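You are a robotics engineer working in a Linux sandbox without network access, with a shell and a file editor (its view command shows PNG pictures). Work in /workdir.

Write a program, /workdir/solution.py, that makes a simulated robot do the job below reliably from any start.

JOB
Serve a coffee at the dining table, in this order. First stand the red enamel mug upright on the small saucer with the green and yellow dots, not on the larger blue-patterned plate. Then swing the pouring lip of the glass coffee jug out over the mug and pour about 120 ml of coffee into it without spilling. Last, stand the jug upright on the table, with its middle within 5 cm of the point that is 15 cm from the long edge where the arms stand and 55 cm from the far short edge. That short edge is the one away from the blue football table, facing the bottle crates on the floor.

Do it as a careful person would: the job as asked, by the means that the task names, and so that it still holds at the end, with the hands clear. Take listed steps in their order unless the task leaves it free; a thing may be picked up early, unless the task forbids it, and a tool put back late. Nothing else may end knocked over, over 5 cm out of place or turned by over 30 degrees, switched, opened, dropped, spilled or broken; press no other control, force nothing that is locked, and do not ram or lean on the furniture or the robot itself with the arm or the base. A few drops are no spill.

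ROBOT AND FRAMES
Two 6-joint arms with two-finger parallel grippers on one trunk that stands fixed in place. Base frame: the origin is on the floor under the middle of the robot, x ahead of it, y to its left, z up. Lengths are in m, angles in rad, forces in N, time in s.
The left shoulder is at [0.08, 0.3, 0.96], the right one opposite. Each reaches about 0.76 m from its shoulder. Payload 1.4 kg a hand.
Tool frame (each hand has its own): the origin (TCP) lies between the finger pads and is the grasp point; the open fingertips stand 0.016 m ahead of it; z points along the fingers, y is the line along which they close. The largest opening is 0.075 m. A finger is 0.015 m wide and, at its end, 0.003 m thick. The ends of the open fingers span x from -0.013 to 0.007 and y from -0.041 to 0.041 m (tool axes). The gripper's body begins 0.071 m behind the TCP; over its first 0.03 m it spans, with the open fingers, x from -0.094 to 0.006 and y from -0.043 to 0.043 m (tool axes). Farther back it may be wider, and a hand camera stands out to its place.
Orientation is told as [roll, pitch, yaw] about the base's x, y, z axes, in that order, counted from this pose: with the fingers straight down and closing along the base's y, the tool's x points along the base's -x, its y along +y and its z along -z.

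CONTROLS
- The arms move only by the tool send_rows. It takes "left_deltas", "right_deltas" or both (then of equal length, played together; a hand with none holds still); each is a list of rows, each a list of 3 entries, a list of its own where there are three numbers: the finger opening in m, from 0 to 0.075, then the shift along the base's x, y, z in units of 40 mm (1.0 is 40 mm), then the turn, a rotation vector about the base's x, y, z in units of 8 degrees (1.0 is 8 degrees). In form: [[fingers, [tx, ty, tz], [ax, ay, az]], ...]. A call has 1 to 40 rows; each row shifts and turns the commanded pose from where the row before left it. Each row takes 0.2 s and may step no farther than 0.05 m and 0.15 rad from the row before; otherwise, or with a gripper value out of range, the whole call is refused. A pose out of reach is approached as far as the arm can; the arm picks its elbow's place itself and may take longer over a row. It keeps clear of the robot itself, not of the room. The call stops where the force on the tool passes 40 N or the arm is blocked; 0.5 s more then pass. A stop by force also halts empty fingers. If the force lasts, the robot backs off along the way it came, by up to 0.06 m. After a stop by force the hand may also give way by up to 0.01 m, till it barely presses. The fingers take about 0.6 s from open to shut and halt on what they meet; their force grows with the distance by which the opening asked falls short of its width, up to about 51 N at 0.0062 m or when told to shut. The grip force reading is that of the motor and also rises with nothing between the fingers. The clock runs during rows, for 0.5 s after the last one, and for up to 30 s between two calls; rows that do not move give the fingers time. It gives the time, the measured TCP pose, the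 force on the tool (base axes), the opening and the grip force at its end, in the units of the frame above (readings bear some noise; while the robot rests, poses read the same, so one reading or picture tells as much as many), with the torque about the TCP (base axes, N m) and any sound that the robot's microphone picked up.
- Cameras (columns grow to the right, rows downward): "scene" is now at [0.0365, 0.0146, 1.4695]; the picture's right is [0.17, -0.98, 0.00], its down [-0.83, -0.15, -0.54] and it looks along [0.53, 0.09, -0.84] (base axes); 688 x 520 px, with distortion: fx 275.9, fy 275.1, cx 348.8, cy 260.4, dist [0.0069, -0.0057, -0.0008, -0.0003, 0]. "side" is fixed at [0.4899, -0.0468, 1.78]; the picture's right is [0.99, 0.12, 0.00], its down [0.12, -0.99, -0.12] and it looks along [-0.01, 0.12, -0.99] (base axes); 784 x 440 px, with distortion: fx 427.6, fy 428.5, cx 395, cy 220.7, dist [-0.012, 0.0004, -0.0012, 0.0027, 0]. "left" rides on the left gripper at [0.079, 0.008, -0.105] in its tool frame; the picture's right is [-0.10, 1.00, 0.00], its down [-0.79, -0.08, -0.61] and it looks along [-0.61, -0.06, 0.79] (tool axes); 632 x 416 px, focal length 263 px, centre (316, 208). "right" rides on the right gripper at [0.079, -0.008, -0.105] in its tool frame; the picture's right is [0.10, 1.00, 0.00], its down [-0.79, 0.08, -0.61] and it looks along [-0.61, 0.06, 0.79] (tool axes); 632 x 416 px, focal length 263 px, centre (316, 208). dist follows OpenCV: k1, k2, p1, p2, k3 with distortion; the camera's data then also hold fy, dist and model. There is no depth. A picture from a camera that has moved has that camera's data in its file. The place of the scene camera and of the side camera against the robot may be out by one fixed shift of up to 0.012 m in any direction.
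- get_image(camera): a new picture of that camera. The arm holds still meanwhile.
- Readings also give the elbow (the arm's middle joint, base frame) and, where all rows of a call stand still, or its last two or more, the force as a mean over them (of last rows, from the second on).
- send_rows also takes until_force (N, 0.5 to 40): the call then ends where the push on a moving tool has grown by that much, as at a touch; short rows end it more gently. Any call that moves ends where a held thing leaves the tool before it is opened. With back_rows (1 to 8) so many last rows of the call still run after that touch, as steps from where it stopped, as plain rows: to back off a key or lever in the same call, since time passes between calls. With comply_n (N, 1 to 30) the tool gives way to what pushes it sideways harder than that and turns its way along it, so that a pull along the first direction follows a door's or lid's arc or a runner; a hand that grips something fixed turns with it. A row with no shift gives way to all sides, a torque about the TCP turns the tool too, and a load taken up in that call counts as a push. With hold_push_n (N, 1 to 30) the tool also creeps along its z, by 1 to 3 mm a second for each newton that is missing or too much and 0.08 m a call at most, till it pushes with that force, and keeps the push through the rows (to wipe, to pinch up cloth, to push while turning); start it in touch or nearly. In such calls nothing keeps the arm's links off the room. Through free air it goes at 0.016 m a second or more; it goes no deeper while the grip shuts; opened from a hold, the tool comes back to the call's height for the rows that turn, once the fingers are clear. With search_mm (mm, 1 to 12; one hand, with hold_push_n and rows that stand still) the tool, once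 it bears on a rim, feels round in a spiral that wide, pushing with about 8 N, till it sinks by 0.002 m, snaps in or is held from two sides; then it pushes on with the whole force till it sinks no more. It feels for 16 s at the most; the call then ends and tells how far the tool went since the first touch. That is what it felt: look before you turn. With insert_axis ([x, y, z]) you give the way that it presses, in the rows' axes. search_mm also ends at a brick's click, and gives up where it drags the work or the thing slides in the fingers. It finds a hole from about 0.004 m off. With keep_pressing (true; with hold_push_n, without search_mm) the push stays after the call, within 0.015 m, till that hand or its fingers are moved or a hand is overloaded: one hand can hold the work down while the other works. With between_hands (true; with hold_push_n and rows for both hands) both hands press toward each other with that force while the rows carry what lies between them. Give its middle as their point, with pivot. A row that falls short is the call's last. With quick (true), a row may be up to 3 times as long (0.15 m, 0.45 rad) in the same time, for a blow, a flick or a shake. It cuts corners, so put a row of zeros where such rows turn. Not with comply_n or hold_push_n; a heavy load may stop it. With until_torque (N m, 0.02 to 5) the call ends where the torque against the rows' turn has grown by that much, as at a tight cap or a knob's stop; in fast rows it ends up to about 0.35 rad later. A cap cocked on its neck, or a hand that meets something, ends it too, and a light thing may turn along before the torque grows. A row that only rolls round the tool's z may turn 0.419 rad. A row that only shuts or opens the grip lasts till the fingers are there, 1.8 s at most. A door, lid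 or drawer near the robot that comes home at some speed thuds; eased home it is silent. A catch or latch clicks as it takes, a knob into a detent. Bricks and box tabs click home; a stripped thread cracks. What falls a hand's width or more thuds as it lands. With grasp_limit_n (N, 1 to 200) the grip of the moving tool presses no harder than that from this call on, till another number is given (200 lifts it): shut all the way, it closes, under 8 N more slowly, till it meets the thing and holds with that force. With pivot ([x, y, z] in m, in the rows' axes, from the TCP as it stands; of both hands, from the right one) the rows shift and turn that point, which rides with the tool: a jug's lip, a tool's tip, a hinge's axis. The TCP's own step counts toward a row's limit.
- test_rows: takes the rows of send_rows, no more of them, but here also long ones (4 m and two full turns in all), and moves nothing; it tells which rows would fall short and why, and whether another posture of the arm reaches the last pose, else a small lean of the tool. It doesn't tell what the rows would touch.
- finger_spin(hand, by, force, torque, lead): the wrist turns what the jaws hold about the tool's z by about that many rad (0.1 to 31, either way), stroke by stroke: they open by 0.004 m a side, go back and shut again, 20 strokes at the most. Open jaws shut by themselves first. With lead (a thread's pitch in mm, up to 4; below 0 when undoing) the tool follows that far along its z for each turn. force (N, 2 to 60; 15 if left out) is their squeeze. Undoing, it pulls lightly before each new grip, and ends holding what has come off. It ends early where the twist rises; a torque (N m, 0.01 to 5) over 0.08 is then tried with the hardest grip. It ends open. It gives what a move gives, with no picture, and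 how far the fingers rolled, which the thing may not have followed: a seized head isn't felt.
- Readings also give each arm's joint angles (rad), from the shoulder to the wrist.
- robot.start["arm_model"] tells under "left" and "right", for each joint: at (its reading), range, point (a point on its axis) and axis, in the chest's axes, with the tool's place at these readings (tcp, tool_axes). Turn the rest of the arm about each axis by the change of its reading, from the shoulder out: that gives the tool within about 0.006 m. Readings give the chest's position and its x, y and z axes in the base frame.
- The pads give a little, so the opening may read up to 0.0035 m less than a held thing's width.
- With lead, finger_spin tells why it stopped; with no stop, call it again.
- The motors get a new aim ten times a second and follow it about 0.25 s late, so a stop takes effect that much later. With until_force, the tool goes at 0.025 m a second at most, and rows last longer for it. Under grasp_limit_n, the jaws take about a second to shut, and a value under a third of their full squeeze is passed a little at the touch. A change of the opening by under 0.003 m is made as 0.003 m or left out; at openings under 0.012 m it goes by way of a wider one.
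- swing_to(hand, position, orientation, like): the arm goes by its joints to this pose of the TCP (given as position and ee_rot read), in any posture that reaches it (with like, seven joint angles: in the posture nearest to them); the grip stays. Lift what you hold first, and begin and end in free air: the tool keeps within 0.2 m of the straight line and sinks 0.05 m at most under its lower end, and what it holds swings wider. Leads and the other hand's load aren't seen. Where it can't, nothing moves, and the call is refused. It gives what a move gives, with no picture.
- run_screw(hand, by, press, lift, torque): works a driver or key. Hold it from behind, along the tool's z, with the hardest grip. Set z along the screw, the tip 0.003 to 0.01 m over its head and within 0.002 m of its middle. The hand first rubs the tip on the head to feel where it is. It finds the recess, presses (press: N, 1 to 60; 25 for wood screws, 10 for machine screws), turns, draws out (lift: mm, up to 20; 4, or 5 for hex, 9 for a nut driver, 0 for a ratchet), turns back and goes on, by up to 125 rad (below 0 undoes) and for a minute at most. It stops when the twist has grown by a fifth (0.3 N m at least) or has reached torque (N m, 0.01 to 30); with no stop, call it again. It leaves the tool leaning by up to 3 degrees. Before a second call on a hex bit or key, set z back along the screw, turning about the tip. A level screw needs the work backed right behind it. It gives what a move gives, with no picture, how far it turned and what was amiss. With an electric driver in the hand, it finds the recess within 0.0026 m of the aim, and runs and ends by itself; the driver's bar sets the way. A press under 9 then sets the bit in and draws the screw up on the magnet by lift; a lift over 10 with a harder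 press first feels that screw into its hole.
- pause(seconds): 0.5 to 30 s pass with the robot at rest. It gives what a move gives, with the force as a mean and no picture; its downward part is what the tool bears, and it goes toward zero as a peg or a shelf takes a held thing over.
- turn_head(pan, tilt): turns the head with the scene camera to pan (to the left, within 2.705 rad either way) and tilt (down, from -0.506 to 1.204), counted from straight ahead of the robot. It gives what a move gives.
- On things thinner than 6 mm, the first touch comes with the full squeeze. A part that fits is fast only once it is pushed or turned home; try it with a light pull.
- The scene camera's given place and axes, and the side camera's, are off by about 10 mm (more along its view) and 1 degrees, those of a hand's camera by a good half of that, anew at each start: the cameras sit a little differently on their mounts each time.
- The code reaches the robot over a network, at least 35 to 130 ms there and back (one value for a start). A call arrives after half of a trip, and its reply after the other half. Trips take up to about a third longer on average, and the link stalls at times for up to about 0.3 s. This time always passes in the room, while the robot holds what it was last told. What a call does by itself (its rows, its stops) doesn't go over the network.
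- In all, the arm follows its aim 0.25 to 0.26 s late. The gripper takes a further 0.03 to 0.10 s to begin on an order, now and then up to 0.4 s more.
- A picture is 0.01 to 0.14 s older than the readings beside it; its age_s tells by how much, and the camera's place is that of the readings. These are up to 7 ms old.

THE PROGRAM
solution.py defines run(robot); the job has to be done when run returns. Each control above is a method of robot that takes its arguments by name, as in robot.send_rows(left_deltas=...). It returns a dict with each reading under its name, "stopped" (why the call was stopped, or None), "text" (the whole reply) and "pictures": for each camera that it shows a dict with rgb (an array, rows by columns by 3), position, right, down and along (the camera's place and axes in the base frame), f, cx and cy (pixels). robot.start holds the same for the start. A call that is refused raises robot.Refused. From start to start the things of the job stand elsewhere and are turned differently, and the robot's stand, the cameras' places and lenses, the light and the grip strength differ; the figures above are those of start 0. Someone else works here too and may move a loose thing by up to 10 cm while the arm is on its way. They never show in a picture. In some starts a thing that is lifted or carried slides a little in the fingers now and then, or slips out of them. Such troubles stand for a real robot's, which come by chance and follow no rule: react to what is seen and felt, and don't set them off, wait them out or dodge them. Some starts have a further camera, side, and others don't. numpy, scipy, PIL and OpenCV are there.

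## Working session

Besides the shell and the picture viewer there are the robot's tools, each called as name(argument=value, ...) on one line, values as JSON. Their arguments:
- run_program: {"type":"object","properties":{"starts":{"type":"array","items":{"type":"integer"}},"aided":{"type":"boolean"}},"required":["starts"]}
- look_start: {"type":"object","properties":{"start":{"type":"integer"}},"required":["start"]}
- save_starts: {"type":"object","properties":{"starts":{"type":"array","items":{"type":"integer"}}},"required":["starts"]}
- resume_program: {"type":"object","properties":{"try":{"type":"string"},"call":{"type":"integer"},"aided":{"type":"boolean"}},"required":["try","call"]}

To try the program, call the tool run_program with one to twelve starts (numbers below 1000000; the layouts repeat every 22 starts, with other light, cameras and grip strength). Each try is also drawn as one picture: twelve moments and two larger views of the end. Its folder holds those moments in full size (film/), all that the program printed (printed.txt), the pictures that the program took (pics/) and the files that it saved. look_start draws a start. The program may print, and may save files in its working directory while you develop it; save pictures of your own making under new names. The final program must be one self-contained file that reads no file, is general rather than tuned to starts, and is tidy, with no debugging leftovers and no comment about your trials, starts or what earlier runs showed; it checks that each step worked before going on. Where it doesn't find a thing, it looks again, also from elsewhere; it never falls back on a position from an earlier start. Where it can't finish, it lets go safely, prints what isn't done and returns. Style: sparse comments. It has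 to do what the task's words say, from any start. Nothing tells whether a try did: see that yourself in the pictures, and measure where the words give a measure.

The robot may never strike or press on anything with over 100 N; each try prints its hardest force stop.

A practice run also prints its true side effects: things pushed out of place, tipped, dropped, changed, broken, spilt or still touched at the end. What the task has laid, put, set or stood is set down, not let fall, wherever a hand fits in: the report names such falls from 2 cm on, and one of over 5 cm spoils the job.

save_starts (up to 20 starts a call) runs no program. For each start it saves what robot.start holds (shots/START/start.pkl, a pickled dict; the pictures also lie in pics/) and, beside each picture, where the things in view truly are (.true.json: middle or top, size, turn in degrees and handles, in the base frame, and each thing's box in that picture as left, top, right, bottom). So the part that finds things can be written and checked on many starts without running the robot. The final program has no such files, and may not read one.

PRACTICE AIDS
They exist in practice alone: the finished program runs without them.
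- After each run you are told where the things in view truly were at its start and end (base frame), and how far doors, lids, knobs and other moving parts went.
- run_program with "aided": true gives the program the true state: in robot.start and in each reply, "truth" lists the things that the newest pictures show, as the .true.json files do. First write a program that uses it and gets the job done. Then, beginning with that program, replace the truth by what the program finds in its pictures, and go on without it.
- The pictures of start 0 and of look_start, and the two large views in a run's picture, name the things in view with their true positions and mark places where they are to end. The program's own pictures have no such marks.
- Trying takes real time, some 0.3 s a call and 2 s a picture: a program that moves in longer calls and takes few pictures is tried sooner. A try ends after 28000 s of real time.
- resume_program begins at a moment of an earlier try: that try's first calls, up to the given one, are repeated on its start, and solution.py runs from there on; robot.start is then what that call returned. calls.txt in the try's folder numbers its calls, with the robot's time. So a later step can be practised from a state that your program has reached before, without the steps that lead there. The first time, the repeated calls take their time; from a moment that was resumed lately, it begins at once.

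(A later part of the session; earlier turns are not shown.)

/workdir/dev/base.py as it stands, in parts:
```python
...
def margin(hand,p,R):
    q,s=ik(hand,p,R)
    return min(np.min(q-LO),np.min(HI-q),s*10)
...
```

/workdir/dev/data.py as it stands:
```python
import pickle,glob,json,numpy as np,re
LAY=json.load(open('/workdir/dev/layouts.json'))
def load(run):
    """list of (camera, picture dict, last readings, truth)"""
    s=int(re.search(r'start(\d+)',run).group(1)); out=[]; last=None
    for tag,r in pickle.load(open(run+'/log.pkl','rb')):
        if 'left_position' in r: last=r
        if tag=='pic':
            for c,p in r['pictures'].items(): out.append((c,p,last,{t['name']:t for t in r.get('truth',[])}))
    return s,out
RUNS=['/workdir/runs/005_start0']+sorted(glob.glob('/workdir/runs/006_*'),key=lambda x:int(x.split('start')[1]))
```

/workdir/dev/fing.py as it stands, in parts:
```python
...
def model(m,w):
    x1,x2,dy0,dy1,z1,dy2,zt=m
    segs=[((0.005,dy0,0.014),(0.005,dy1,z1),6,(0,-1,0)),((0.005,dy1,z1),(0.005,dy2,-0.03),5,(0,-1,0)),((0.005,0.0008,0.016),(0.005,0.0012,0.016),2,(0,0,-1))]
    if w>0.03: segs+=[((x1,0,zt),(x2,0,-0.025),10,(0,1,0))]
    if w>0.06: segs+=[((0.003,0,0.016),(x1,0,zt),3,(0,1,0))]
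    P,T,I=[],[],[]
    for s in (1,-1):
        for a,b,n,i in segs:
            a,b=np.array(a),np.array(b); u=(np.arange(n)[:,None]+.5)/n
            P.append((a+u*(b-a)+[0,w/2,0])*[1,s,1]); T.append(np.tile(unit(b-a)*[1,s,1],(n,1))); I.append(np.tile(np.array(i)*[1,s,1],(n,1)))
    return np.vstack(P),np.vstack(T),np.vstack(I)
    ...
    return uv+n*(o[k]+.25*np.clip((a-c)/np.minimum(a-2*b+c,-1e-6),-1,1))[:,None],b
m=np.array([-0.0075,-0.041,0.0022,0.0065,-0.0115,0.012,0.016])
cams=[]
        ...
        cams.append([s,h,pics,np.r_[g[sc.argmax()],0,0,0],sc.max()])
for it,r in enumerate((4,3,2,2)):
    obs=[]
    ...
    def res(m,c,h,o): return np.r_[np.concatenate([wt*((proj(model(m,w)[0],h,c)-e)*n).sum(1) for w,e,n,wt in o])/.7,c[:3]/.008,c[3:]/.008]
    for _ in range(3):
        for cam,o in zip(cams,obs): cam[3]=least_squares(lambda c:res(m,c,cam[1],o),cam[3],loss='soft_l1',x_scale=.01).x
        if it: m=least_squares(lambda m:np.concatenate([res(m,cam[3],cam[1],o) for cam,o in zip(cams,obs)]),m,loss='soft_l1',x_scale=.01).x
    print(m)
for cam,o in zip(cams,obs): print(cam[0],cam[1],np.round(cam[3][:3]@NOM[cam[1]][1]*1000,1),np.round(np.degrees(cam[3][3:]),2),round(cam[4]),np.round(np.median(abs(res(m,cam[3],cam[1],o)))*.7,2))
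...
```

```bash
cd /workdir; python3 - <<'E'
s=open('dev/fing.py').read()
s=s.replace("x1,x2,dy0,dy1,z1,dy2,zt=m","x1,x2,dy0,dy1,z1,dy2,zt,x0,xa,xb,z0,yi=m")
s=s.replace("((0.005,dy0,0.014),(0.005,dy1,z1),6,(0,-1,0)),((0.005,dy1,z1),(0.005,dy2,-0.03),5,(0,-1,0)),((0.005,0.0008,0.016),(0.005,0.0012,0.016),2,(0,0,-1))","((x0,dy0,z0-0.002),(xa,dy1,z1),6,(0,-1,0)),((xa,dy1,z1),(xb,dy2,-0.03),5,(0,-1,0)),((x0,0.0008,z0),(x0,0.0012,z0),2,(0,0,-1))")
s=s.replace("((x1,0,zt),(x2,0,-0.025),10","((x1,0,zt),(x2,yi,-0.025),10").replace("((0.003,0,0.016),(x1,0,zt)","((x0-0.002,0,z0),(x1,0,zt)")
s=s.replace("m=np.array([-0.0075,-0.041,0.0022,0.0065,-0.0115,0.012,0.016])","m=np.array([-0.0076,-0.0395,0.003,0.0067,-0.0128,0.013,0.0162,0.005,0.005,0.005,0.016,0])")
s=s.replace("""        for cam,o in zip(cams,obs): cam[3]=least_squares(lambda c:res(m,c,cam[1],o),cam[3],loss='soft_l1',x_scale=.01).x
        if it: m=least_squares(lambda m:np.concatenate([res(m,cam[3],cam[1],o) for cam,o in zip(cams,obs)]),m,loss='soft_l1',x_scale=.01).x
""","""        J=[];r=[];K=len(cams)
        for k,(cam,o) in enumerate(zip(cams,obs)):
            r0=res(m,cam[3],cam[1],o); w=1/np.sqrt(np.maximum(abs(r0),1)); w[-6:]=1; A=np.zeros((len(r0),len(m)+6*K))
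            for i in range(len(m)): A[:,i]=(res(m+1e-6*np.eye(len(m))[i],cam[3],cam[1],o)-r0)/1e-6*(it>0)
            for i in range(6): A[:,len(m)+6*k+i]=(res(m,cam[3]+1e-6*np.eye(6)[i],cam[1],o)-r0)/1e-6
            J.append(A*w[:,None]); r.append(r0*w)
        J=np.vstack(J); d=-np.linalg.solve(J.T@J+np.eye(J.shape[1])*1e4,J.T@np.concatenate(r)); m=m+d[:len(m)]
        for k,cam in enumerate(cams): cam[3]=cam[3]+d[len(m)+6*k:][:6]
""").replace("(4,3,2,2)","(4,3,2,2,2,2)")
open('dev/fing.py','w').write(s)
E
time python3 dev/fing.py | cut -c1-110
```

```text
[-0.0076 -0.0395  0.003   0.0067 -0.0128  0.013   0.0162  0.005   0.005   0.005   0.016   0.    ]
[-0.0059 -0.0397  0.0031  0.0074 -0.0122  0.0145  0.0145  0.0067  0.007   0.0073  0.0149  0.0014]
[-0.0059 -0.0391  0.0032  0.0074 -0.0126  0.0144  0.014   0.0069  0.0072  0.0074  0.0146  0.0014]
[-0.006  -0.039   0.0032  0.0074 -0.0126  0.0144  0.0138  0.0068  0.0072  0.0075  0.0146  0.0014]
[-0.006  -0.039   0.0032  0.0074 -0.0126  0.0144  0.0138  0.0068  0.0072  0.0075  0.0146  0.0014]
[-0.0061 -0.039   0.0032  0.0074 -0.0126  0.0144  0.0137  0.0068  0.0072  0.0075  0.0146  0.0014]
0 left [ 0.  -3.6 -5.2] [-0.38  0.31 -0.51] 77 0.14
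0 right [ 0.2 -3.6 14.9] [0.34 0.02 0.25] 71 0.1
2 left [-0.6 -1.7 -1.8] [0.41 0.21 0.93] 76 0.1
2 right [ 1.  -1.6  2.5] [-0.11 -0.01 -0.17] 78 0.11
3 left [-3.9 -0.9  2. ] [-0.52  0.11  0.79] 80 0.17
3 right [1.3 1.6 7.5] [-0.17 -0.06  0.15] 75 0.11
4 left [-8.2  3.1  0.1] [ 0.28  0.35 -0.31] 75 0.12
4 right [-2.7  6.9  4.4] [-0.11  0.01 -0.39] 77 0.1
5 left [ -1.1   3.4 -11.8] [-0.43 -0.   -0.2 ] 73 0.11
5 right [-2.2  4.8 -0.2] [-0.09  0.29  0.27] 77 0.12
6 left [ 3.1 -1.2 -2.7] [-0.47  0.17  0.03] 77 0.09
6 right [-0.8  2.3 -8.5] [ 0.23  0.05 -0.13] 80 0.11
9 left [-5.9  4.3  0.8] [ 0.3   0.07 -1.11] 77 0.09
9 right [ 3.4 -3.  -2.7] [-0.19 -0.17 -0.02] 68 0.13
10 left [  1.4   0.1 -12.5] [ 0.82 -0.22 -0.2 ] 80 0.14
10 right [-1.8  1.1 -0.7] [ 0.09 -0.19  0.19] 76 0.12
11 left [ 6.   5.2 -6.4] [-0.23 -0.19  0.28] 79 0.11
11 right [-0.8  1.7 -3.1] [ 0.44 -0.12  0.48] 77 0.13
13 left [-4.2  0.3  0.3] [-0.32  0.12  0.15] 77 0.11
13 right [ 5.9 -2.9  5.1] [-0.16  0.6  -0.33] 78 0.11
17 left [-5.8 -5.2  8.1] [-0.44  0.02 -0.21] 78 0.12
17 right [-0.9 -3.8  6.1] [ 0.04 -0.01  0.36] 75 0.12
19 left [ 0.4 -2.4  2.5] [ 0.14  0.06 -0.8 ] 77 0.08
19 right [-2.9 -2.1  8.8] [ 0.07 -0.06 -0.07] 75 0.09
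20 left [-1.6 -1.8 -5. ] [0.4  0.23 0.71] 77 0.12
20 right [-1.6  0.4 -1.4] [0.1  0.1  0.33] 75 0.11
[ 0.     -0.0007  0.      0.      0.0011  0.0003]
real	0m15.849s
user	0m16.661s
sys	0m0.810s
```

```bash
cd /workdir; python3 - <<'E'
import sys; sys.path.insert(0,'dev')
from base import *; from data import *
rows=[[],[],[],[]]
for run in RUNS[1:9]:
    s,D=load(run)
    for k,(i,n,z,w) in enumerate(((7,'coffee jug',0,200),(8,'coffee jug',0,200),(5,'enamel mug',0,200),(0,'coffee jug',0,80))):
        c,p,r,t=D[i]; P=np.array(LAY[str(s)][n]['centre'])-p['position']; u=P@p['right']/(P@p['along'])*p['f']+p['cx']; v=P@p['down']/(P@p['along'])*p['f']+p['cy']
        im=cv2.getRectSubPix(p['rgb'],(w,w),(u,v))[:,:,::-1]
        rows[k].append(cv2.resize(im[::-1,::-1] if c!='scene' else im,(230,230),interpolation=cv2.INTER_CUBIC))
cv2.imwrite('v/a.png',np.vstack([np.hstack(r) for r in rows]))
E
```

```text
(no output)
```

View /workdir/v/a.png

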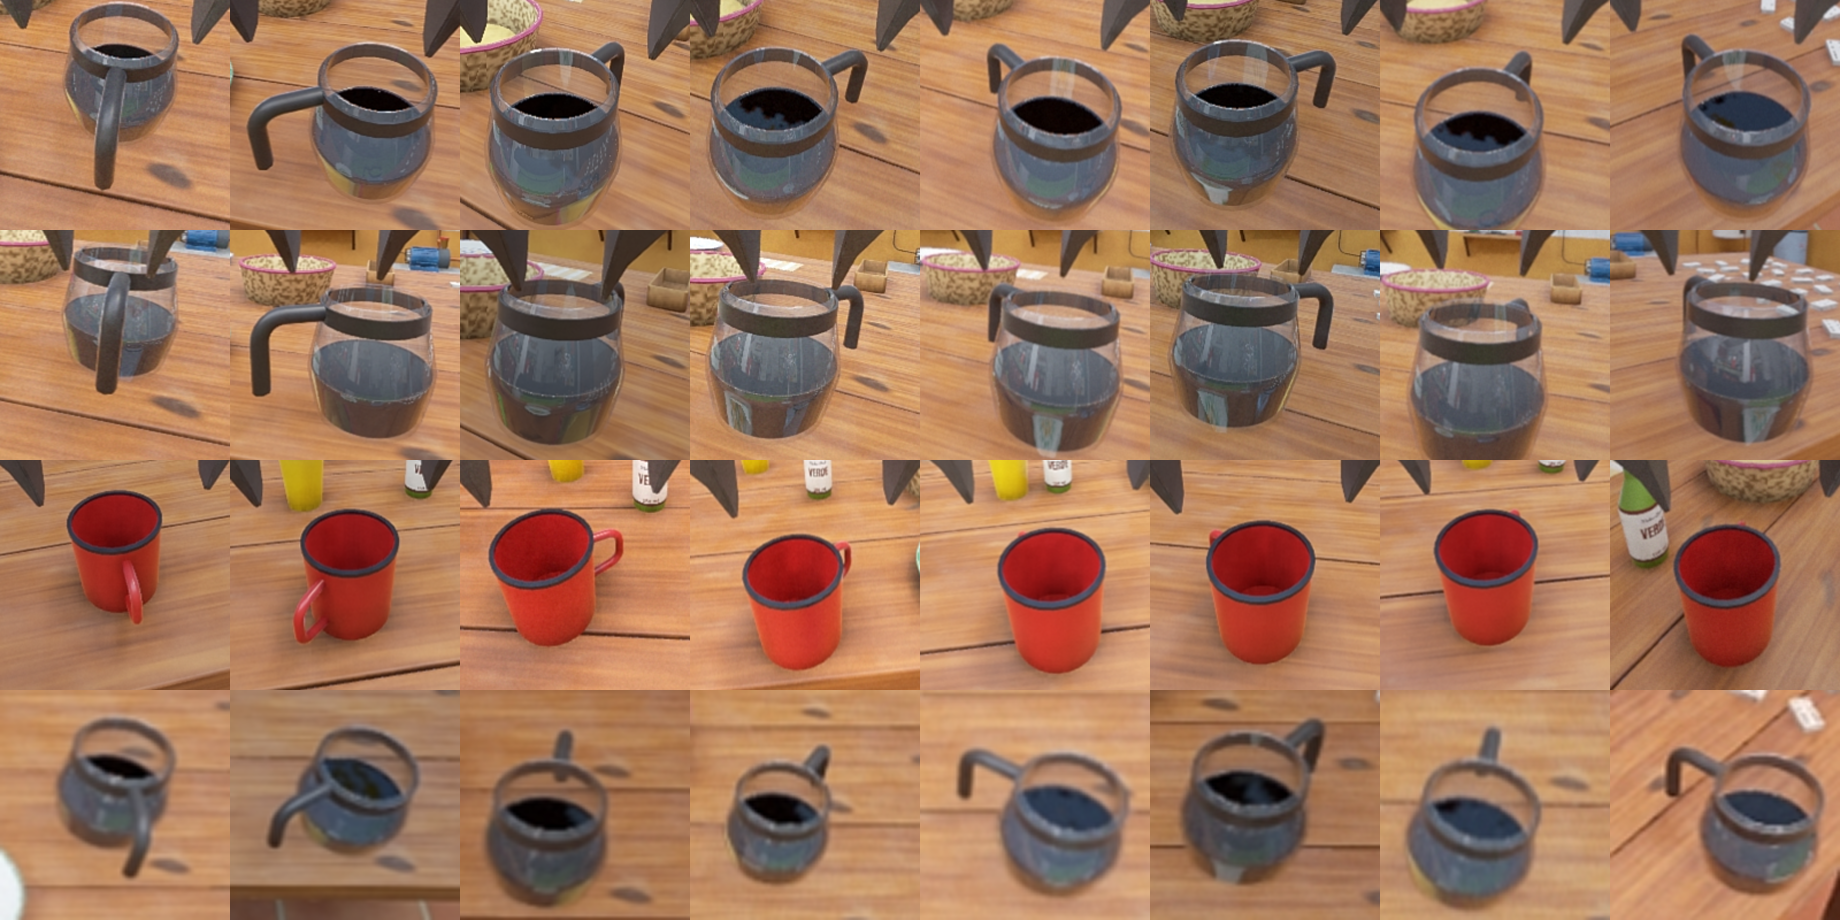

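```bash
cd /workdir; mkdir -p src; cat > src/a_math.py <<'E'
"""Serve a coffee: mug onto the saucer, 120 ml into the mug, jug to its place.

The arms' readings are degrees off, so every grasp is steered by outlines of the things,
fitted in the hand cameras. The amount is read from the coffee's level in the mug.
"""
from collections import namedtuple

import cv2
import numpy as np
from numpy import cos, pi, radians as rad, sin
from scipy.spatial.transform import Rotation

X, Y, Z = np.eye(3)
SIDE = {"left": 1, "right": -1}
OPEN = 0.075


class Trouble(Exception):
    """A step that cannot be finished."""


# ---------------------------------------------------------------- geometry

def norm(v):
    return np.linalg.norm(v, axis=-1)


def unit(v):
    return np.asarray(v, float) / np.maximum(norm(v), 1e-12)[..., None]


def turn(vector):
    return Rotation.from_rotvec(np.array(vector, float)).as_matrix()


def turn_vector(matrix):
    return Rotation.from_matrix(matrix).as_rotvec()


def wrap(angle):
    return (angle + pi) % (2 * pi) - pi


def heading(v):
    return np.arctan2(v[1], v[0])


def level(angle):
    return np.stack([cos(angle), sin(angle), 0 * np.asarray(angle)], -1)


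def between(a, b):
    """The shortest turn that takes direction a to direction b."""
    axis = np.cross(a, b)
    return turn(unit(axis) * np.arctan2(norm(axis), a @ b))


class Pose:
    def __init__(self, p=(0, 0, 0), R=np.eye(3)):
        self.p, self.R = np.array(p, float), R

    def __call__(self, points):
        return np.asarray(points) @ self.R.T + self.p

    def __matmul__(self, other):
        return Pose(self(other.p), self.R @ other.R)

    def __add__(self, shift):
        return Pose(self.p + shift, self.R)

    @property
    def inverse(self):
        return Pose(-self.p @ self.R, self.R.T)

    @property
    def up(self):
        return self.R[:, 2]

    @property
    def yaw(self):
        return heading(self.R[:, 0])

    def turned(self, matrix, about):
        return Pose(about + matrix @ (self.p - about), matrix @ self.R)


def upright(p, yaw=0.0):
    return Pose(p, turn(yaw * Z))


# ---------------------------------------------------------------- the arms' reach

FINGERS_DOWN = np.diag([-1.0, 1.0, -1.0])
JOINT_LOW = np.array([-2.58, -1.53, 0.04, -1.53, 0.04, -2.05])
JOINT_HIGH = np.array([3.01, 2.05, 3.05, 1.53, 3.10, 2.05])


def pointing(yaw, dip, roll=0.0):
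    """Tool axes with the fingers along a heading and dipped below the level."""
    return turn(yaw * Z) @ turn((dip - pi / 2) * Y) @ FINGERS_DOWN @ turn(roll * Z)


def bearing(hand, p):
    return heading(p - np.array([0.06, 0.3 * SIDE[hand], 0]))


def slack(hand, pose):
    """How far the arm stays from its joint limits and its full stretch; below 0 is out of reach."""
    mirror = np.diag([1.0, -SIDE[hand], 1.0])
    p, R = mirror @ pose.p, mirror @ pose.R @ mirror
    wrist = p - R @ [0.044, 0, 0.1663] - [0.06, -0.3, 0.96]
    swing = heading(wrist)
    out, across = level(swing), level(swing + pi / 2)
    pitch = np.arctan2(R[:, 2] @ out, R[2, 2]) % (2 * pi)
    bend = -np.arcsin(np.clip(R[:, 2] @ across, -1, 1))
    hinge = cos(pitch) * out - sin(pitch) * Z
    roll = np.arctan2(-R[:, 1] @ hinge, R[:, 0] @ hinge)
    r, h = wrist @ out - 0.02 - 0.074 * sin(pitch), wrist[2] - 0.074 * cos(pitch)
    upper, fore, span = 0.264, 0.2522, np.hypot(r, h)
    elbow = np.arccos(np.clip((span ** 2 - upper ** 2 - fore ** 2) / (2 * upper * fore), -1, 1))
    lift = np.arctan2(r, h) - np.arctan2(fore * sin(elbow), upper + fore * cos(elbow))
    q = np.array([swing, lift, elbow + 0.24, pitch - lift - elbow - 0.24, bend + pi / 2, roll])
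    return min((q - JOINT_LOW).min(), (JOINT_HIGH - q).min(), 10 * (upper + fore - span))

E
cat > src/b_view.py <<'E'

# ---------------------------------------------------------------- pictures and outlines

class View:
    """A picture with its camera's pose; `covered` marks what the camera's own hand hides."""

    def __init__(self, picture):
        self.focal = np.array([picture["f"], picture.get("fy", picture["f"])])
        self.centre = np.array([picture["cx"], picture["cy"]])
        rgb = np.ascontiguousarray(picture["rgb"])
        if picture.get("dist") is not None:
            lens = np.array([[self.focal[0], 0, self.centre[0]], [0, self.focal[1], self.centre[1]], Z])
            rgb = cv2.undistort(rgb, lens, np.asarray(picture["dist"], float))
        self.rgb = cv2.GaussianBlur(rgb.astype(np.float32), (0, 0), 0.6)
        axes = np.array([picture["right"], picture["down"], picture["along"]]).T
        self.pose = Pose(picture["position"], turn(turn_vector(axes)))
        self.covered = np.ones(rgb.shape[:2], np.uint8)
        self.covered[3:-3, 3:-3] = 0

    def project(self, points):
        q = (points - self.pose.p) @ self.pose.R
        return q[..., :2] / np.maximum(q[..., 2:], 0.01) * self.focal + self.centre

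    def ray(self, pixels):
        q = (np.asarray(pixels) - self.centre) / self.focal
        return q @ self.pose.R[:, :2].T + self.pose.up

    def at_height(self, pixels, z):
        ray = self.ray(pixels)
        return self.pose.p + ray * (z - self.pose.p[2]) / np.minimum(ray[..., 2:], -0.05)

    def colours(self, pixels, image=None):
        grid = pixels.reshape(len(pixels), -1, 2).astype(np.float32)
        image = self.rgb if image is None else image
        found = cv2.remap(image, grid, None, cv2.INTER_LINEAR, borderMode=cv2.BORDER_REPLICATE)
        return found.reshape(pixels.shape[:-1] + image.shape[2:])

    def shows(self, pixels):
        u, v = np.moveaxis(np.clip(np.rint(pixels), 0, np.array(self.covered.shape[::-1]) - 1).astype(int), -1, 0)
        return self.covered[v, u] == 0

    def cover(self, points):
        hull = cv2.convexHull(np.clip(self.project(points), -3000, 3000).astype(np.int32))
        cv2.fillConvexPoly(self.covered, hull, 1)
        cv2.polylines(self.covered, [hull], True, 1, 5)


# An outline is an array of samples: point, tangent, inward direction, and the colour
# weights under which the inside is the brighter side.
DARK = (-1.0, 0.0, 0.0)
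SOOTY = (-0.15, -0.25, -0.6)
RED = (0.3, -1.0, 0.0)
PALE = (0.0, 0.2, 0.8)


def stroke(points, tangents, inward, tint):
    return np.stack(np.broadcast_arrays(points, tangents, inward, np.array(tint)), 1)


def line(a, b, count):
    a, b = np.array(a, float), np.array(b, float)
    return a + (np.arange(count)[:, None] + 0.5) / count * (b - a), np.tile(unit(b - a), (count, 1))


def arc(radius, z, middle, half, count):
    angles = middle + half * (2 * (np.arange(count) + 0.5) / count - 1)
    return radius * level(angles) + z * Z, level(angles + pi / 2)


def tube(axis, tangents, radius, eye, tint):
    """Both flanks of a rod as seen from the eye."""
    sight = eye - axis
    square = sight - tangents * (sight * tangents).sum(1)[:, None]
    k = np.minimum(radius / norm(square), 0.9)[:, None]
    across, toward = unit(np.cross(tangents, square)), unit(square)
    radius = np.reshape(radius, (-1, 1))
    flanks = [s * across * np.sqrt(1 - k * k) + toward * k for s in (1, -1)]
    return np.vstack([stroke(axis + radius * out, tangents, -out, tint) for out in flanks])


Trace = namedtuple("Trace", "points pixels normals tints")


def trace(view, outline, pose):
    """The visible samples of an outline in the picture, with their outward normals."""
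    samples = outline(pose.inverse(view.pose.p))
    points = pose(samples[:, 0])
    pixels = view.project(points)
    along, inward = (view.project(points + 1e-4 * samples[:, i] @ pose.R.T) - pixels for i in (1, 2))
    normals = unit(along[:, ::-1] * [1, -1])
    normals *= -np.sign((normals * inward).sum(1))[:, None]
    keep = view.shows(pixels)
    return Trace(samples[keep, 0], pixels[keep], normals[keep], samples[keep, 3])


def find_edges(view, seen, reach):
    """For each sample, the best edge along its normal, and how far to trust it."""
    steps = np.arange(-reach - 1.5, reach + 1.6, 0.5)
    spots = seen.pixels[:, None] + steps[:, None] * seen.normals[:, None]
    along = seen.normals[:, None, ::-1] * [1, -1]
    rgb = sum(view.colours(spots + s * along) for s in (-1.2, 0, 1.2)) / 3
    value = (rgb * seen.tints[:, None]).sum(2) / (rgb.mean((1, 2))[:, None] + 25)
    drop, steps = value[:, :-4] - value[:, 4:], steps[2:-2]
    peak = (drop[:, 1:-1] >= drop[:, :-2]) & (drop[:, 1:-1] > drop[:, 2:])
    merit = peak * np.minimum(drop[:, 1:-1], 0.3) * np.exp(-0.4 * (steps[1:-1] / reach) ** 2)
    best, row = merit.argmax(1) + 1, np.arange(len(drop))
    a, b, c = (drop[row, best + i] for i in (-1, 0, 1))
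    offset = steps[best] + 0.25 * np.clip((a - c) / np.minimum(a - 2 * b + c, -1e-6), -1, 1)
    return seen.pixels + offset[:, None] * seen.normals, np.clip((merit.max(1) - 0.03) / 0.08, 0, 1)


Fit = namedtuple("Fit", "pose quality")
NO_FIT = Fit(None, 0.0)


def refine(views, outline, guess, spread, reaches=(6, 4, 3, 2, 2), pivot=0.06 * Z, prior=None):
    """Pull an outline onto the pictures' edges; spread bounds the shift and the turn about the pivot."""
    pose, prior, stiff = guess, prior or guess, 1 / np.asarray(spread) ** 2
    for reach in reaches:
        traces = [(view, trace(view, outline, pose)) for view in views]
        found = [(view, seen, *find_edges(view, seen, reach)) for view, seen in traces if len(seen.points) > 11]
        if not found:
            return NO_FIT
        for _ in range(4):
            rows, misses, middle = [], [], pose(pivot)
            for view, seen, edges, _ in found:
                points = pose(seen.points)
                q = view.pose.inverse(points)
                scaled = seen.normals * view.focal / q[:, 2:]
                slope = np.c_[scaled, -(scaled * q[:, :2]).sum(1) / q[:, 2]] @ view.pose.R.T
                rows.append(np.c_[slope, np.cross(points - middle, slope)])
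                misses.append(((edges - view.project(points)) * seen.normals).sum(1))
            rows, miss, trust = np.vstack(rows), np.concatenate(misses), np.concatenate([f[3] for f in found])
            weight = trust / (1 + (miss / (0.3 * reach)) ** 2)
            drift = np.r_[middle - prior(pivot), turn_vector(pose.R @ prior.R.T)]
            step = np.linalg.solve((rows.T * weight) @ rows + np.diag(stiff), rows.T @ (weight * miss) - stiff * drift)
            pose = pose.turned(turn(step[3:]), middle) + step[:3]
    return Fit(pose, float((trust * np.exp(-0.5 * (miss / 0.9) ** 2)).sum() / (len(miss) + 8)))


def sweep(view, outline, guess, window, ranges, count, pivot=0.06 * Z):
    """The likeliest poses near a guess, by sliding its outline over the picture at several ranges."""
    pad, tries = window + 6, []
    image = cv2.copyMakeBorder(cv2.GaussianBlur(view.rgb, (0, 0), 1.0), *[pad] * 4, cv2.BORDER_REPLICATE)
    image /= cv2.blur(image.mean(2), (15, 15))[..., None] + 25
    planes, sight = {}, guess(pivot) - view.pose.p
    for extra in ranges:
        pose = guess + extra * unit(sight)
        seen = trace(view, outline, pose)
        if len(seen.points) < 12:
            continue
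        score = np.zeros((2 * window + 1,) * 2, np.float32)
        for pixel, normal, tint in zip(seen.pixels, seen.normals, map(tuple, seen.tints)):
            if tint not in planes:
                planes[tint] = image @ np.float32(tint)
            inner, outer = (planes[tint][v:v + len(score), u:u + len(score)]
                            for u, v in np.rint(pixel + 6 + np.outer([-2, 2], normal)).astype(int))
            score += np.clip(inner - outer, -0.1, 0.25)
        for v, u in np.argwhere((score == cv2.dilate(score, np.ones((7, 7)))) & (score > 0.6 * score.max())):
            aim = view.ray(view.project(pose(pivot)) + [u - window, v - window])
            moved = pose.turned(between(sight, aim), view.pose.p)
            tries.append((score[v, u] / (len(seen.points) + 8), moved))
    return [pose for _, pose in sorted(tries, key=lambda t: -t[0])[:count]]


def best_of(fits):
    return max(fits, key=lambda fit: fit.quality, default=NO_FIT)


# ---------------------------------------------------------------- the hand in its own camera

def finger_outline(width):
    edges = [((0.0068, 0.0032, 0.0126), (0.0072, 0.0074, -0.0126), 8, -Y),
             ((0.0072, 0.0074, -0.0126), (0.0075, 0.0144, -0.03), 6, -Y),
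             ((0.0068, 0.0008, 0.0146), (0.0068, 0.0012, 0.0146), 2, -Z),
             ((0.0048, 0, 0.0146), (-0.0061, 0, 0.0137), 3, Y),
             ((-0.0061, 0, 0.0137), (-0.039, 0.0014, -0.025), 12, Y)]
    one = np.vstack([stroke(*line(a, b, count), inward, DARK) for a, b, count, inward in edges])
    one[:, 0, 1] += width / 2
    both = np.vstack([one, one * [1, -1, 1]])
    return lambda eye: both


def hand_solids(width):
    """Convex pieces of the gripper, in the tool frame."""
    finger = np.array([[0.007, 0, 0.015], [-0.007, 0, 0.015], [0.007, 0.003, 0.015], [0.008, 0, -0.06],
                       [0.008, 0.028, -0.055], [-0.07, 0, -0.06], [-0.07, 0.028, -0.06]]) + width / 2 * Y
    rail = [[x, y, z] for x in (0.006, -0.09) for y in (-0.07, 0.07) for z in (-0.058, -0.09)]
    return finger, finger * [1, -1, 1], np.array(rail)


def camera_mount(hand):
    right = unit([-0.0977 * SIDE[hand], 0.9952, 0])
    down = unit(np.cross([-0.609, -0.0598 * SIDE[hand], 0.791], right))
    return Pose([0.0793, 0.0078 * SIDE[hand], -0.1044], np.array([right, down, np.cross(right, down)]).T)


def fit_mount(hand, pictures):
    """The camera's true pose on the hand, from pictures of the open fingers."""
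    views, outline, stated = [View(picture) for picture in pictures], finger_outline(OPEN), camera_mount(hand)
    for view in views:
        view.pose = stated
    starts = [Pose(pose.p) for view in views
              for pose in sweep(view, outline, Pose(), 45, np.arange(-0.033, 0.034, 0.003), 3, pivot=0 * Z)]
    spread = [0.01] * 3 + [0.007] * 3
    fit = best_of([refine(views, outline, start, spread, pivot=0 * Z, prior=Pose()) for start in starts])
    return Fit(fit.pose and fit.pose.inverse @ stated, fit.quality)

E
cat > dev/t_mount.py <<'E'
import sys,time; sys.path.insert(0,'dev')
from data import *
exec(open('src/a_math.py').read()+open('src/b_view.py').read())
np.set_printoptions(precision=1,suppress=True,linewidth=200)
old=pickle.load(open('dev/mounts.pkl','rb')); out={}
import base
for run in RUNS:
    s,D=load(run)
    for h in ('left','right'):
        st=pickle.load(open(f'shots/{s}/start.pkl','rb'))
        t=time.time(); f=fit_mount(h,[st['pictures'][h]]+[p for c,p,r,_ in D if c==h][:1]); n=camera_mount(h); c=old[s,h]
        o=Pose(n.p+c[:3],n.R@turn(c[3:])); out[s,h]=(f.pose.p,f.pose.R)
        print(s,h,round(f.quality,2),(f.pose.inverse(0*Z)-o.inverse(0*Z))*1000,np.degrees(turn_vector(o.R.T@f.pose.R)),round(time.time()-t,2),end=' | ')
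    print()
pickle.dump(out,open('dev/mounts2.pkl','wb'))
rs=np.random.RandomState(0)
print(max(abs(slack(h,Pose(p,R))-base.margin(h,p,R)) for h in SIDE for p,R in [(np.array([.5,0,.9])+rs.randn(3)*.1,pointing(*(rs.randn(3)*.5+[0,.7,0]))) for _ in range(300)]))
E
python3 dev/t_mount.py
```

```text
0 left 0.9 [-0.091   0.0044 -0.0147] [ 0.1072 -0.1875  0.1042] 0.16 | 0 right 0.79 [-0.0116 -0.0332  0.1064] [-0.2157  0.0038 -0.0386] 0.16 | 
2 left 0.91 [ 0.0412 -0.0282 -0.1895] [-0.197   0.0083 -0.0619] 0.15 | 2 right 0.91 [ 0.025  -0.0289 -0.1652] [-0.1161  0.0056 -0.0392] 0.15 | 
3 left 0.91 [ 0.0647 -0.0069 -0.185 ] [ 0.114   0.1015 -0.0944] 0.15 | 3 right 0.83 [ 0.0258  0.0045 -0.1964] [ 0.0209  0.0436 -0.0524] 0.15 | 
4 left 0.88 [-0.0572 -0.0798  0.1706] [-0.2434 -0.1515  0.0932] 0.15 | 4 right 0.91 [-0.0269 -0.0913  0.2131] [-0.0386 -0.0657  0.0426] 0.15 | 
5 left 0.85 [ 0.0425  0.0444 -0.0257] [ 0.166  -0.0159  0.0183] 0.14 | 5 right 0.89 [-0.0209 -0.0358  0.056 ] [-0.0376 -0.06   -0.0358] 0.14 | 
6 left 0.88 [-0.0191  0.0173 -0.0027] [ 0.0702 -0.0719  0.0122] 0.14 | 6 right 0.88 [-0.0038 -0.0829  0.0817] [-0.1867 -0.0302  0.0059] 0.14 | 
9 left 0.87 [-0.0648 -0.0452  0.0241] [-0.2733 -0.1064  0.146 ] 0.13 | 9 right 0.8 [-0.0027 -0.0424  0.1199] [0.0139 0.0797 0.0102] 0.13 | 
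10 left 0.91 [ 0.0545 -0.0535 -0.0069] [-0.3479  0.1665 -0.0168] 0.15 | 10 right 0.86 [ 0.0594 -0.0517  0.0062] [-0.1024  0.1519 -0.0721] 0.14 | 
11 left 0.9 [ 0.0526 -0.0009  0.1262] [ 0.0297  0.1462 -0.0308] 0.14 | 11 right 0.78 [ 0.0819 -0.0948  0.18  ] [-0.1956  0.1719 -0.0658] 0.13 | 
13 left 0.88 [ 0.0106 -0.0248  0.0274] [ 0.0294 -0.0788 -0.0283] 0.14 | 13 right 0.89 [-0.1413 -0.0768  0.0886] [-0.0189 -0.3804  0.1111] 0.14 | 
17 left 0.91 [-0.0065 -0.0324  0.1708] [-0.0011  0.0083  0.0382] 0.13 | 17 right 0.91 [ 0.0461 -0.1697  0.3649] [-0.1934  0.1208 -0.0748] 0.13 | 
19 left 0.9 [-0.0691 -0.0411  0.0124] [-0.0975 -0.113   0.084 ] 0.14 | 19 right 0.86 [0.0414 0.0016 0.0029] [-0.0347  0.0761 -0.0342] 0.15 | 
20 left 0.91 [ 0.0126 -0.0316 -0.0501] [-0.2188 -0.037  -0.014 ] 0.15 | 20 right 0.88 [0.0227 0.0032 0.0398] [-0.098  -0.0891 -0.094 ] 0.15 | 
0.009649710576195236
```

```bash
cd /workdir; cat > dev/shape.py <<'E'
import sys,time; sys.path.insert(0,'dev')
from data import *
exec(open('src/a_math.py').read()+open('src/b_view.py').read())
np.set_printoptions(precision=4,suppress=True,linewidth=200)
MOUNT={k:Pose(*v) for k,v in pickle.load(open('dev/mounts2.pkl','rb')).items()}
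def tool(r,h): return Pose(r[h+'_position'],Rotation.from_euler('xyz',r[h+'_ee_rot']).as_matrix()@FINGERS_DOWN)
def handview(s,h,p,r):
    v=View(p); T=v.pose@camera_mount(h).inverse; v.pose=T@MOUNT[s,h]; v.tool=T
    for b in hand_solids(r[h+'_width']): v.cover(T(b))
    return v
def mug(m):
    tube_r,top_r,low_r,foot_r,foot_z,rim_z=m
    def f(eye):
        a=heading(eye); R=0.039-tube_r
        return np.vstack([tube(*arc(R,rim_z,a,pi,36),tube_r,eye,DARK),
          tube(*line((0,0,0.012),(0,0,0.06),8),np.interp(0.012+(np.arange(8)+.5)*0.006,[0.01,0.07],[low_r,top_r]),eye,RED),
          stroke(*arc(foot_r,foot_z,a,1.0,14),Z,RED)])
    return f
def jug(m):
    cr,c0,c1,hr,hz,hx,hb,br,bz,wr,tr,tz,slope=m
    def f(eye):
        a=heading(eye); side=pi/2-np.arcsin(min(cr/np.hypot(*eye[:2]),1))
        ang=(np.arange(4)+.5)/4*pi/2; k=0.016
        bend=np.c_[-hx+k-k*sin(ang),0*ang,hz-k+k*cos(ang)],np.c_[-cos(ang),0*ang,-sin(ang)]
        return np.vstack([stroke(*arc(cr,c0,a,side-.25,16),Z,SOOTY),stroke(*arc(cr,c1,a,side-.25,16),-Z,SOOTY),
          stroke(*arc(cr,c0,a+pi,1.0,12),Z,DARK),stroke(*arc(tr,tz,a+pi,1.2,16),-Z,DARK),
          tube(*line((0,0,c0),(0,0,c1),2),cr,eye,DARK),
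          tube(*line((0,0,0.01),(0,0,0.04),5),np.interp(0.01+(np.arange(5)+.5)*0.006,[0.01,0.04],[wr-slope,wr]),eye,DARK),
          stroke(*arc(br,bz,a,0.9,10),Z,DARK),
          tube(*line((-0.056,0,hz),(-hx+k,0,hz),6),hr,eye,DARK),tube(*bend,hr,eye,DARK),tube(*line((-hx,0,hz-k),(-hx,0,hb+.004),8),hr,eye,DARK)])
    return f
def draw(v,outline,pose,size=260,k=1.5):
    im=np.ascontiguousarray(v.rgb.clip(0,255).astype('u1')[:,:,::-1]); c=v.project(pose(0.05*Z)); t=trace(v,outline,pose)
    im=cv2.resize(cv2.getRectSubPix(im,(size,size),tuple(np.rint(c)-.5)),None,fx=k,fy=k,interpolation=cv2.INTER_CUBIC)
    for q in t.pixels: cv2.circle(im,tuple(np.rint(((q-np.rint(c)+size/2+.5)*k-.5)*16).astype(int)),16,(0,255,0),-1,cv2.LINE_AA,4)
    return im[::-1,::-1]
def bundle(items,make,m,free,spread):
    for it in range(6):
        A=[];b=[]
        for item in items:
            v,pose=item[:2]; f=refine([v],make(m),pose,spread,reaches=(3,2,2),prior=item[2]); item[1]=pose=f.pose; item[3]=f.quality
            if f.quality<0.45: continue
            eye=pose.inverse(v.pose.p); S=make(m)(eye); keep=v.shows(v.project(pose(S[:,0]))); t=trace(v,make(m),pose); e,w=find_edges(v,t,2)
            def r(m,d): return ((v.project((pose.turned(turn(d[3:]),pose.p)+d[:3])(make(m)(eye)[keep,0]))-e)*t.normals).sum(1)
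            r0=r(m,np.zeros(6)); w=np.sqrt(w/(1+(r0/.7)**2))
            Jm=np.array([(r(m+1e-6*np.eye(len(m))[i],np.zeros(6))-r0)/1e-6 for i in free]).T*w[:,None]; Jp=np.array([(r(m,1e-6*d)-r0)/1e-6 for d in np.eye(6)]).T*w[:,None]
            Q=np.eye(len(r0))-Jp@np.linalg.pinv(Jp); A.append(Q@Jm); b.append(Q@(r0*w))
        A=np.vstack(A); m=m.copy(); m[free]-=np.linalg.solve(A.T@A+1e5*np.eye(len(free)),A.T@np.concatenate(b)); print(m,np.round([i[3] for i in items],2).mean())
    return m
if __name__=='__main__':
  spread=[0.04]*3+[0.1]*3; res={}
  for name,make,m,free in (('enamel mug',mug,np.array([0.0028,0.0365,0.035,0.033,0.001,0.0752]),[0,1,2,3,4]),('coffee jug',jug,np.array([0.05,0.084,0.101,0.008,0.093,0.106,0.025,0.046,0.004,0.054,0.049,0.102,0.006]),[0,1,2,3,7,8,9,10,11,12])):
    items=[]
    for run in RUNS+(['runs/003_start1'] if make is jug else ['runs/004_start1']):
        s,D=load(run)
        if s==1:
            for h in SIDE: MOUNT[1,h]=fit_mount(h,[pickle.load(open('shots/1/start.pkl','rb'))['pictures'][h]]).pose
        L=LAY[str(s)][name]; P=upright([*L['centre'][:2],0.76],rad(L['yaw']+(90 if make is jug else 0)))
        for c,p,r,_ in ((D[7:9] if make is jug else D[5:6]) if s!=1 else (D if make is jug else D[:3])):
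            v=handview(s,c,p,r); t=time.time()
            f=best_of([refine([v],make(m),g,spread) for g in sweep(v,make(m),P,50,np.arange(-.04,.041,.01),5)])
            items.append([v,f.pose,P,f.quality,s,r])
    m=bundle(items,make,m,free,spread); print(np.round([i[3] for i in items],2))
    ims=[draw(i[0],make(m),i[1],220 if make is jug else 150,1.2 if make is jug else 1.76) for i in items[-21:]]
    while len(ims)%7: ims.append(ims[0]*0)
    cv2.imwrite(f'v/{name[-3:]}.png',np.vstack([np.hstack(ims[i:i+7]) for i in range(0,len(ims),7)]))
    for v,pose,P,q,s,r in items[:14]:
        true=P@pose.inverse@v.tool
        print(s,'tcp err',np.round((true.p-v.tool.p)*1000),'up',np.round(np.degrees(turn_vector(true.R@v.tool.R.T)),1))
E
time python3 dev/shape.py
```

```text
[0.0023 0.0373 0.0346 0.0349 0.0054 0.0752] 0.6100000000000001
[0.0021 0.0374 0.0344 0.0351 0.0066 0.0752] 0.7762500000000001
[0.0021 0.0374 0.0343 0.0349 0.0069 0.0752] 0.776875
[0.0021 0.0372 0.0343 0.0349 0.0069 0.0752] 0.726875
[0.0021 0.0373 0.0342 0.0349 0.0073 0.0752] 0.7468750000000001
[0.0021 0.0373 0.0341 0.0349 0.0073 0.0752] 0.723125
[0.76 0.81 0.78 0.79 0.79 0.81 0.67 0.79 0.76 0.82 0.79 0.79 0.76 0.71 0.39 0.35]
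0 tcp err [ 31. -18. -18.] up [-2.3 -1.5  7.3]
2 tcp err [  7.  12. -24.] up [ 0.6  0.9 -9.1]
3 tcp err [  8.   1. -20.] up [-2.4 -2.3  9.3]
4 tcp err [ 20.  -7. -23.] up [ 2.2  1.4 -8. ]
5 tcp err [ 33. -16. -17.] up [ 1.8 -3.4  8.4]
6 tcp err [ 32.  -0. -16.] up [ 2.  -2.8  7.9]
9 tcp err [ 27.  10. -19.] up [-1.9 -1.1  5.4]
10 tcp err [ 33. -11. -21.] up [-0.8  0.3  8.3]
11 tcp err [ 32.  -9. -20.] up [-0.6 -0.6  6.3]
13 tcp err [ 12.   3. -21.] up [-0.6 -0.5  9.4]
17 tcp err [  8.  -5. -17.] up [ -1.9  -2.7 -10.9]
19 tcp err [ 18. -33. -16.] up [ 0.8 -3.2  9.3]
20 tcp err [ 29. -24. -16.] up [ 0.8 -4.1  7.3]
1 tcp err [ 21.   8. -16.] up [ 0.9 -1.3  7.1]
[0.0504 0.0843 0.1006 0.0077 0.093  0.106  0.025  0.0458 0.0033 0.0545 0.0495 0.1016 0.0065] 0.5567647058823529
[0.0508 0.0847 0.1004 0.0076 0.093  0.106  0.025  0.0459 0.0024 0.0551 0.0506 0.101  0.0068] 0.6038235294117648
[0.0511 0.0848 0.1002 0.0075 0.093  0.106  0.025  0.0462 0.0015 0.0557 0.0516 0.1005 0.007 ] 0.6441176470588237
[0.0515 0.0848 0.1002 0.0074 0.093  0.106  0.025  0.0469 0.0007 0.0567 0.0522 0.1002 0.0075] 0.6723529411764706
[ 0.0517  0.0848  0.1002  0.0074  0.093   0.106   0.025   0.0475 -0.      0.0575  0.0526  0.1001  0.0077] 0.6970588235294118
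[ 0.0519  0.0847  0.1001  0.0074  0.093   0.106   0.025   0.048  -0.0004  0.0581  0.0529  0.1     0.0077] 0.7114705882352943
[0.73 0.74 0.77 0.76 0.72 0.78 0.72 0.79 0.75 0.81 0.75 0.77 0.77 0.83 0.64 0.69 0.68 0.74 0.76 0.83 0.67 0.71 0.72 0.81 0.72 0.81 0.5  0.41 0.67 0.66 0.68 0.52 0.75 0.53]
0 tcp err [-29. -22.   2.] up [1.5 1.7 1.5]
0 tcp err [-30. -22.  -2.] up [1.  1.8 2.1]
2 tcp err [-36.  -3.  -6.] up [-0.9  4.3  2.1]
2 tcp err [-33.  -3. -14.] up [-1.6  4.5  2. ]
3 tcp err [-20.  21.   7.] up [ 0.7 -0.9 -0.3]
3 tcp err [-22.  27.   3.] up [ 0.6 -1.1 -2. ]
4 tcp err [ 23. -15.  -1.] up [0.2 2.2 3. ]
4 tcp err [ 22. -14.  -6.] up [-0.7  2.   3.3]
5 tcp err [ 17. -19.   4.] up [-2.   0.8  0.2]
5 tcp err [ 16. -19.  -3.] up [-2.2  0.7 -0.5]
6 tcp err [ 8. 21.  7.] up [ 0.5 -0.8  0.8]
6 tcp err [ 5. 20.  4.] up [ 0.4 -0.8  1.1]
9 tcp err [ 15. -21.   3.] up [-1.5  0.  -0.9]
9 tcp err [ 13. -21.  -2.] up [-1.2  0.2 -1.5]
real	0m10.362s
user	0m10.301s
sys	0m0.248s
```

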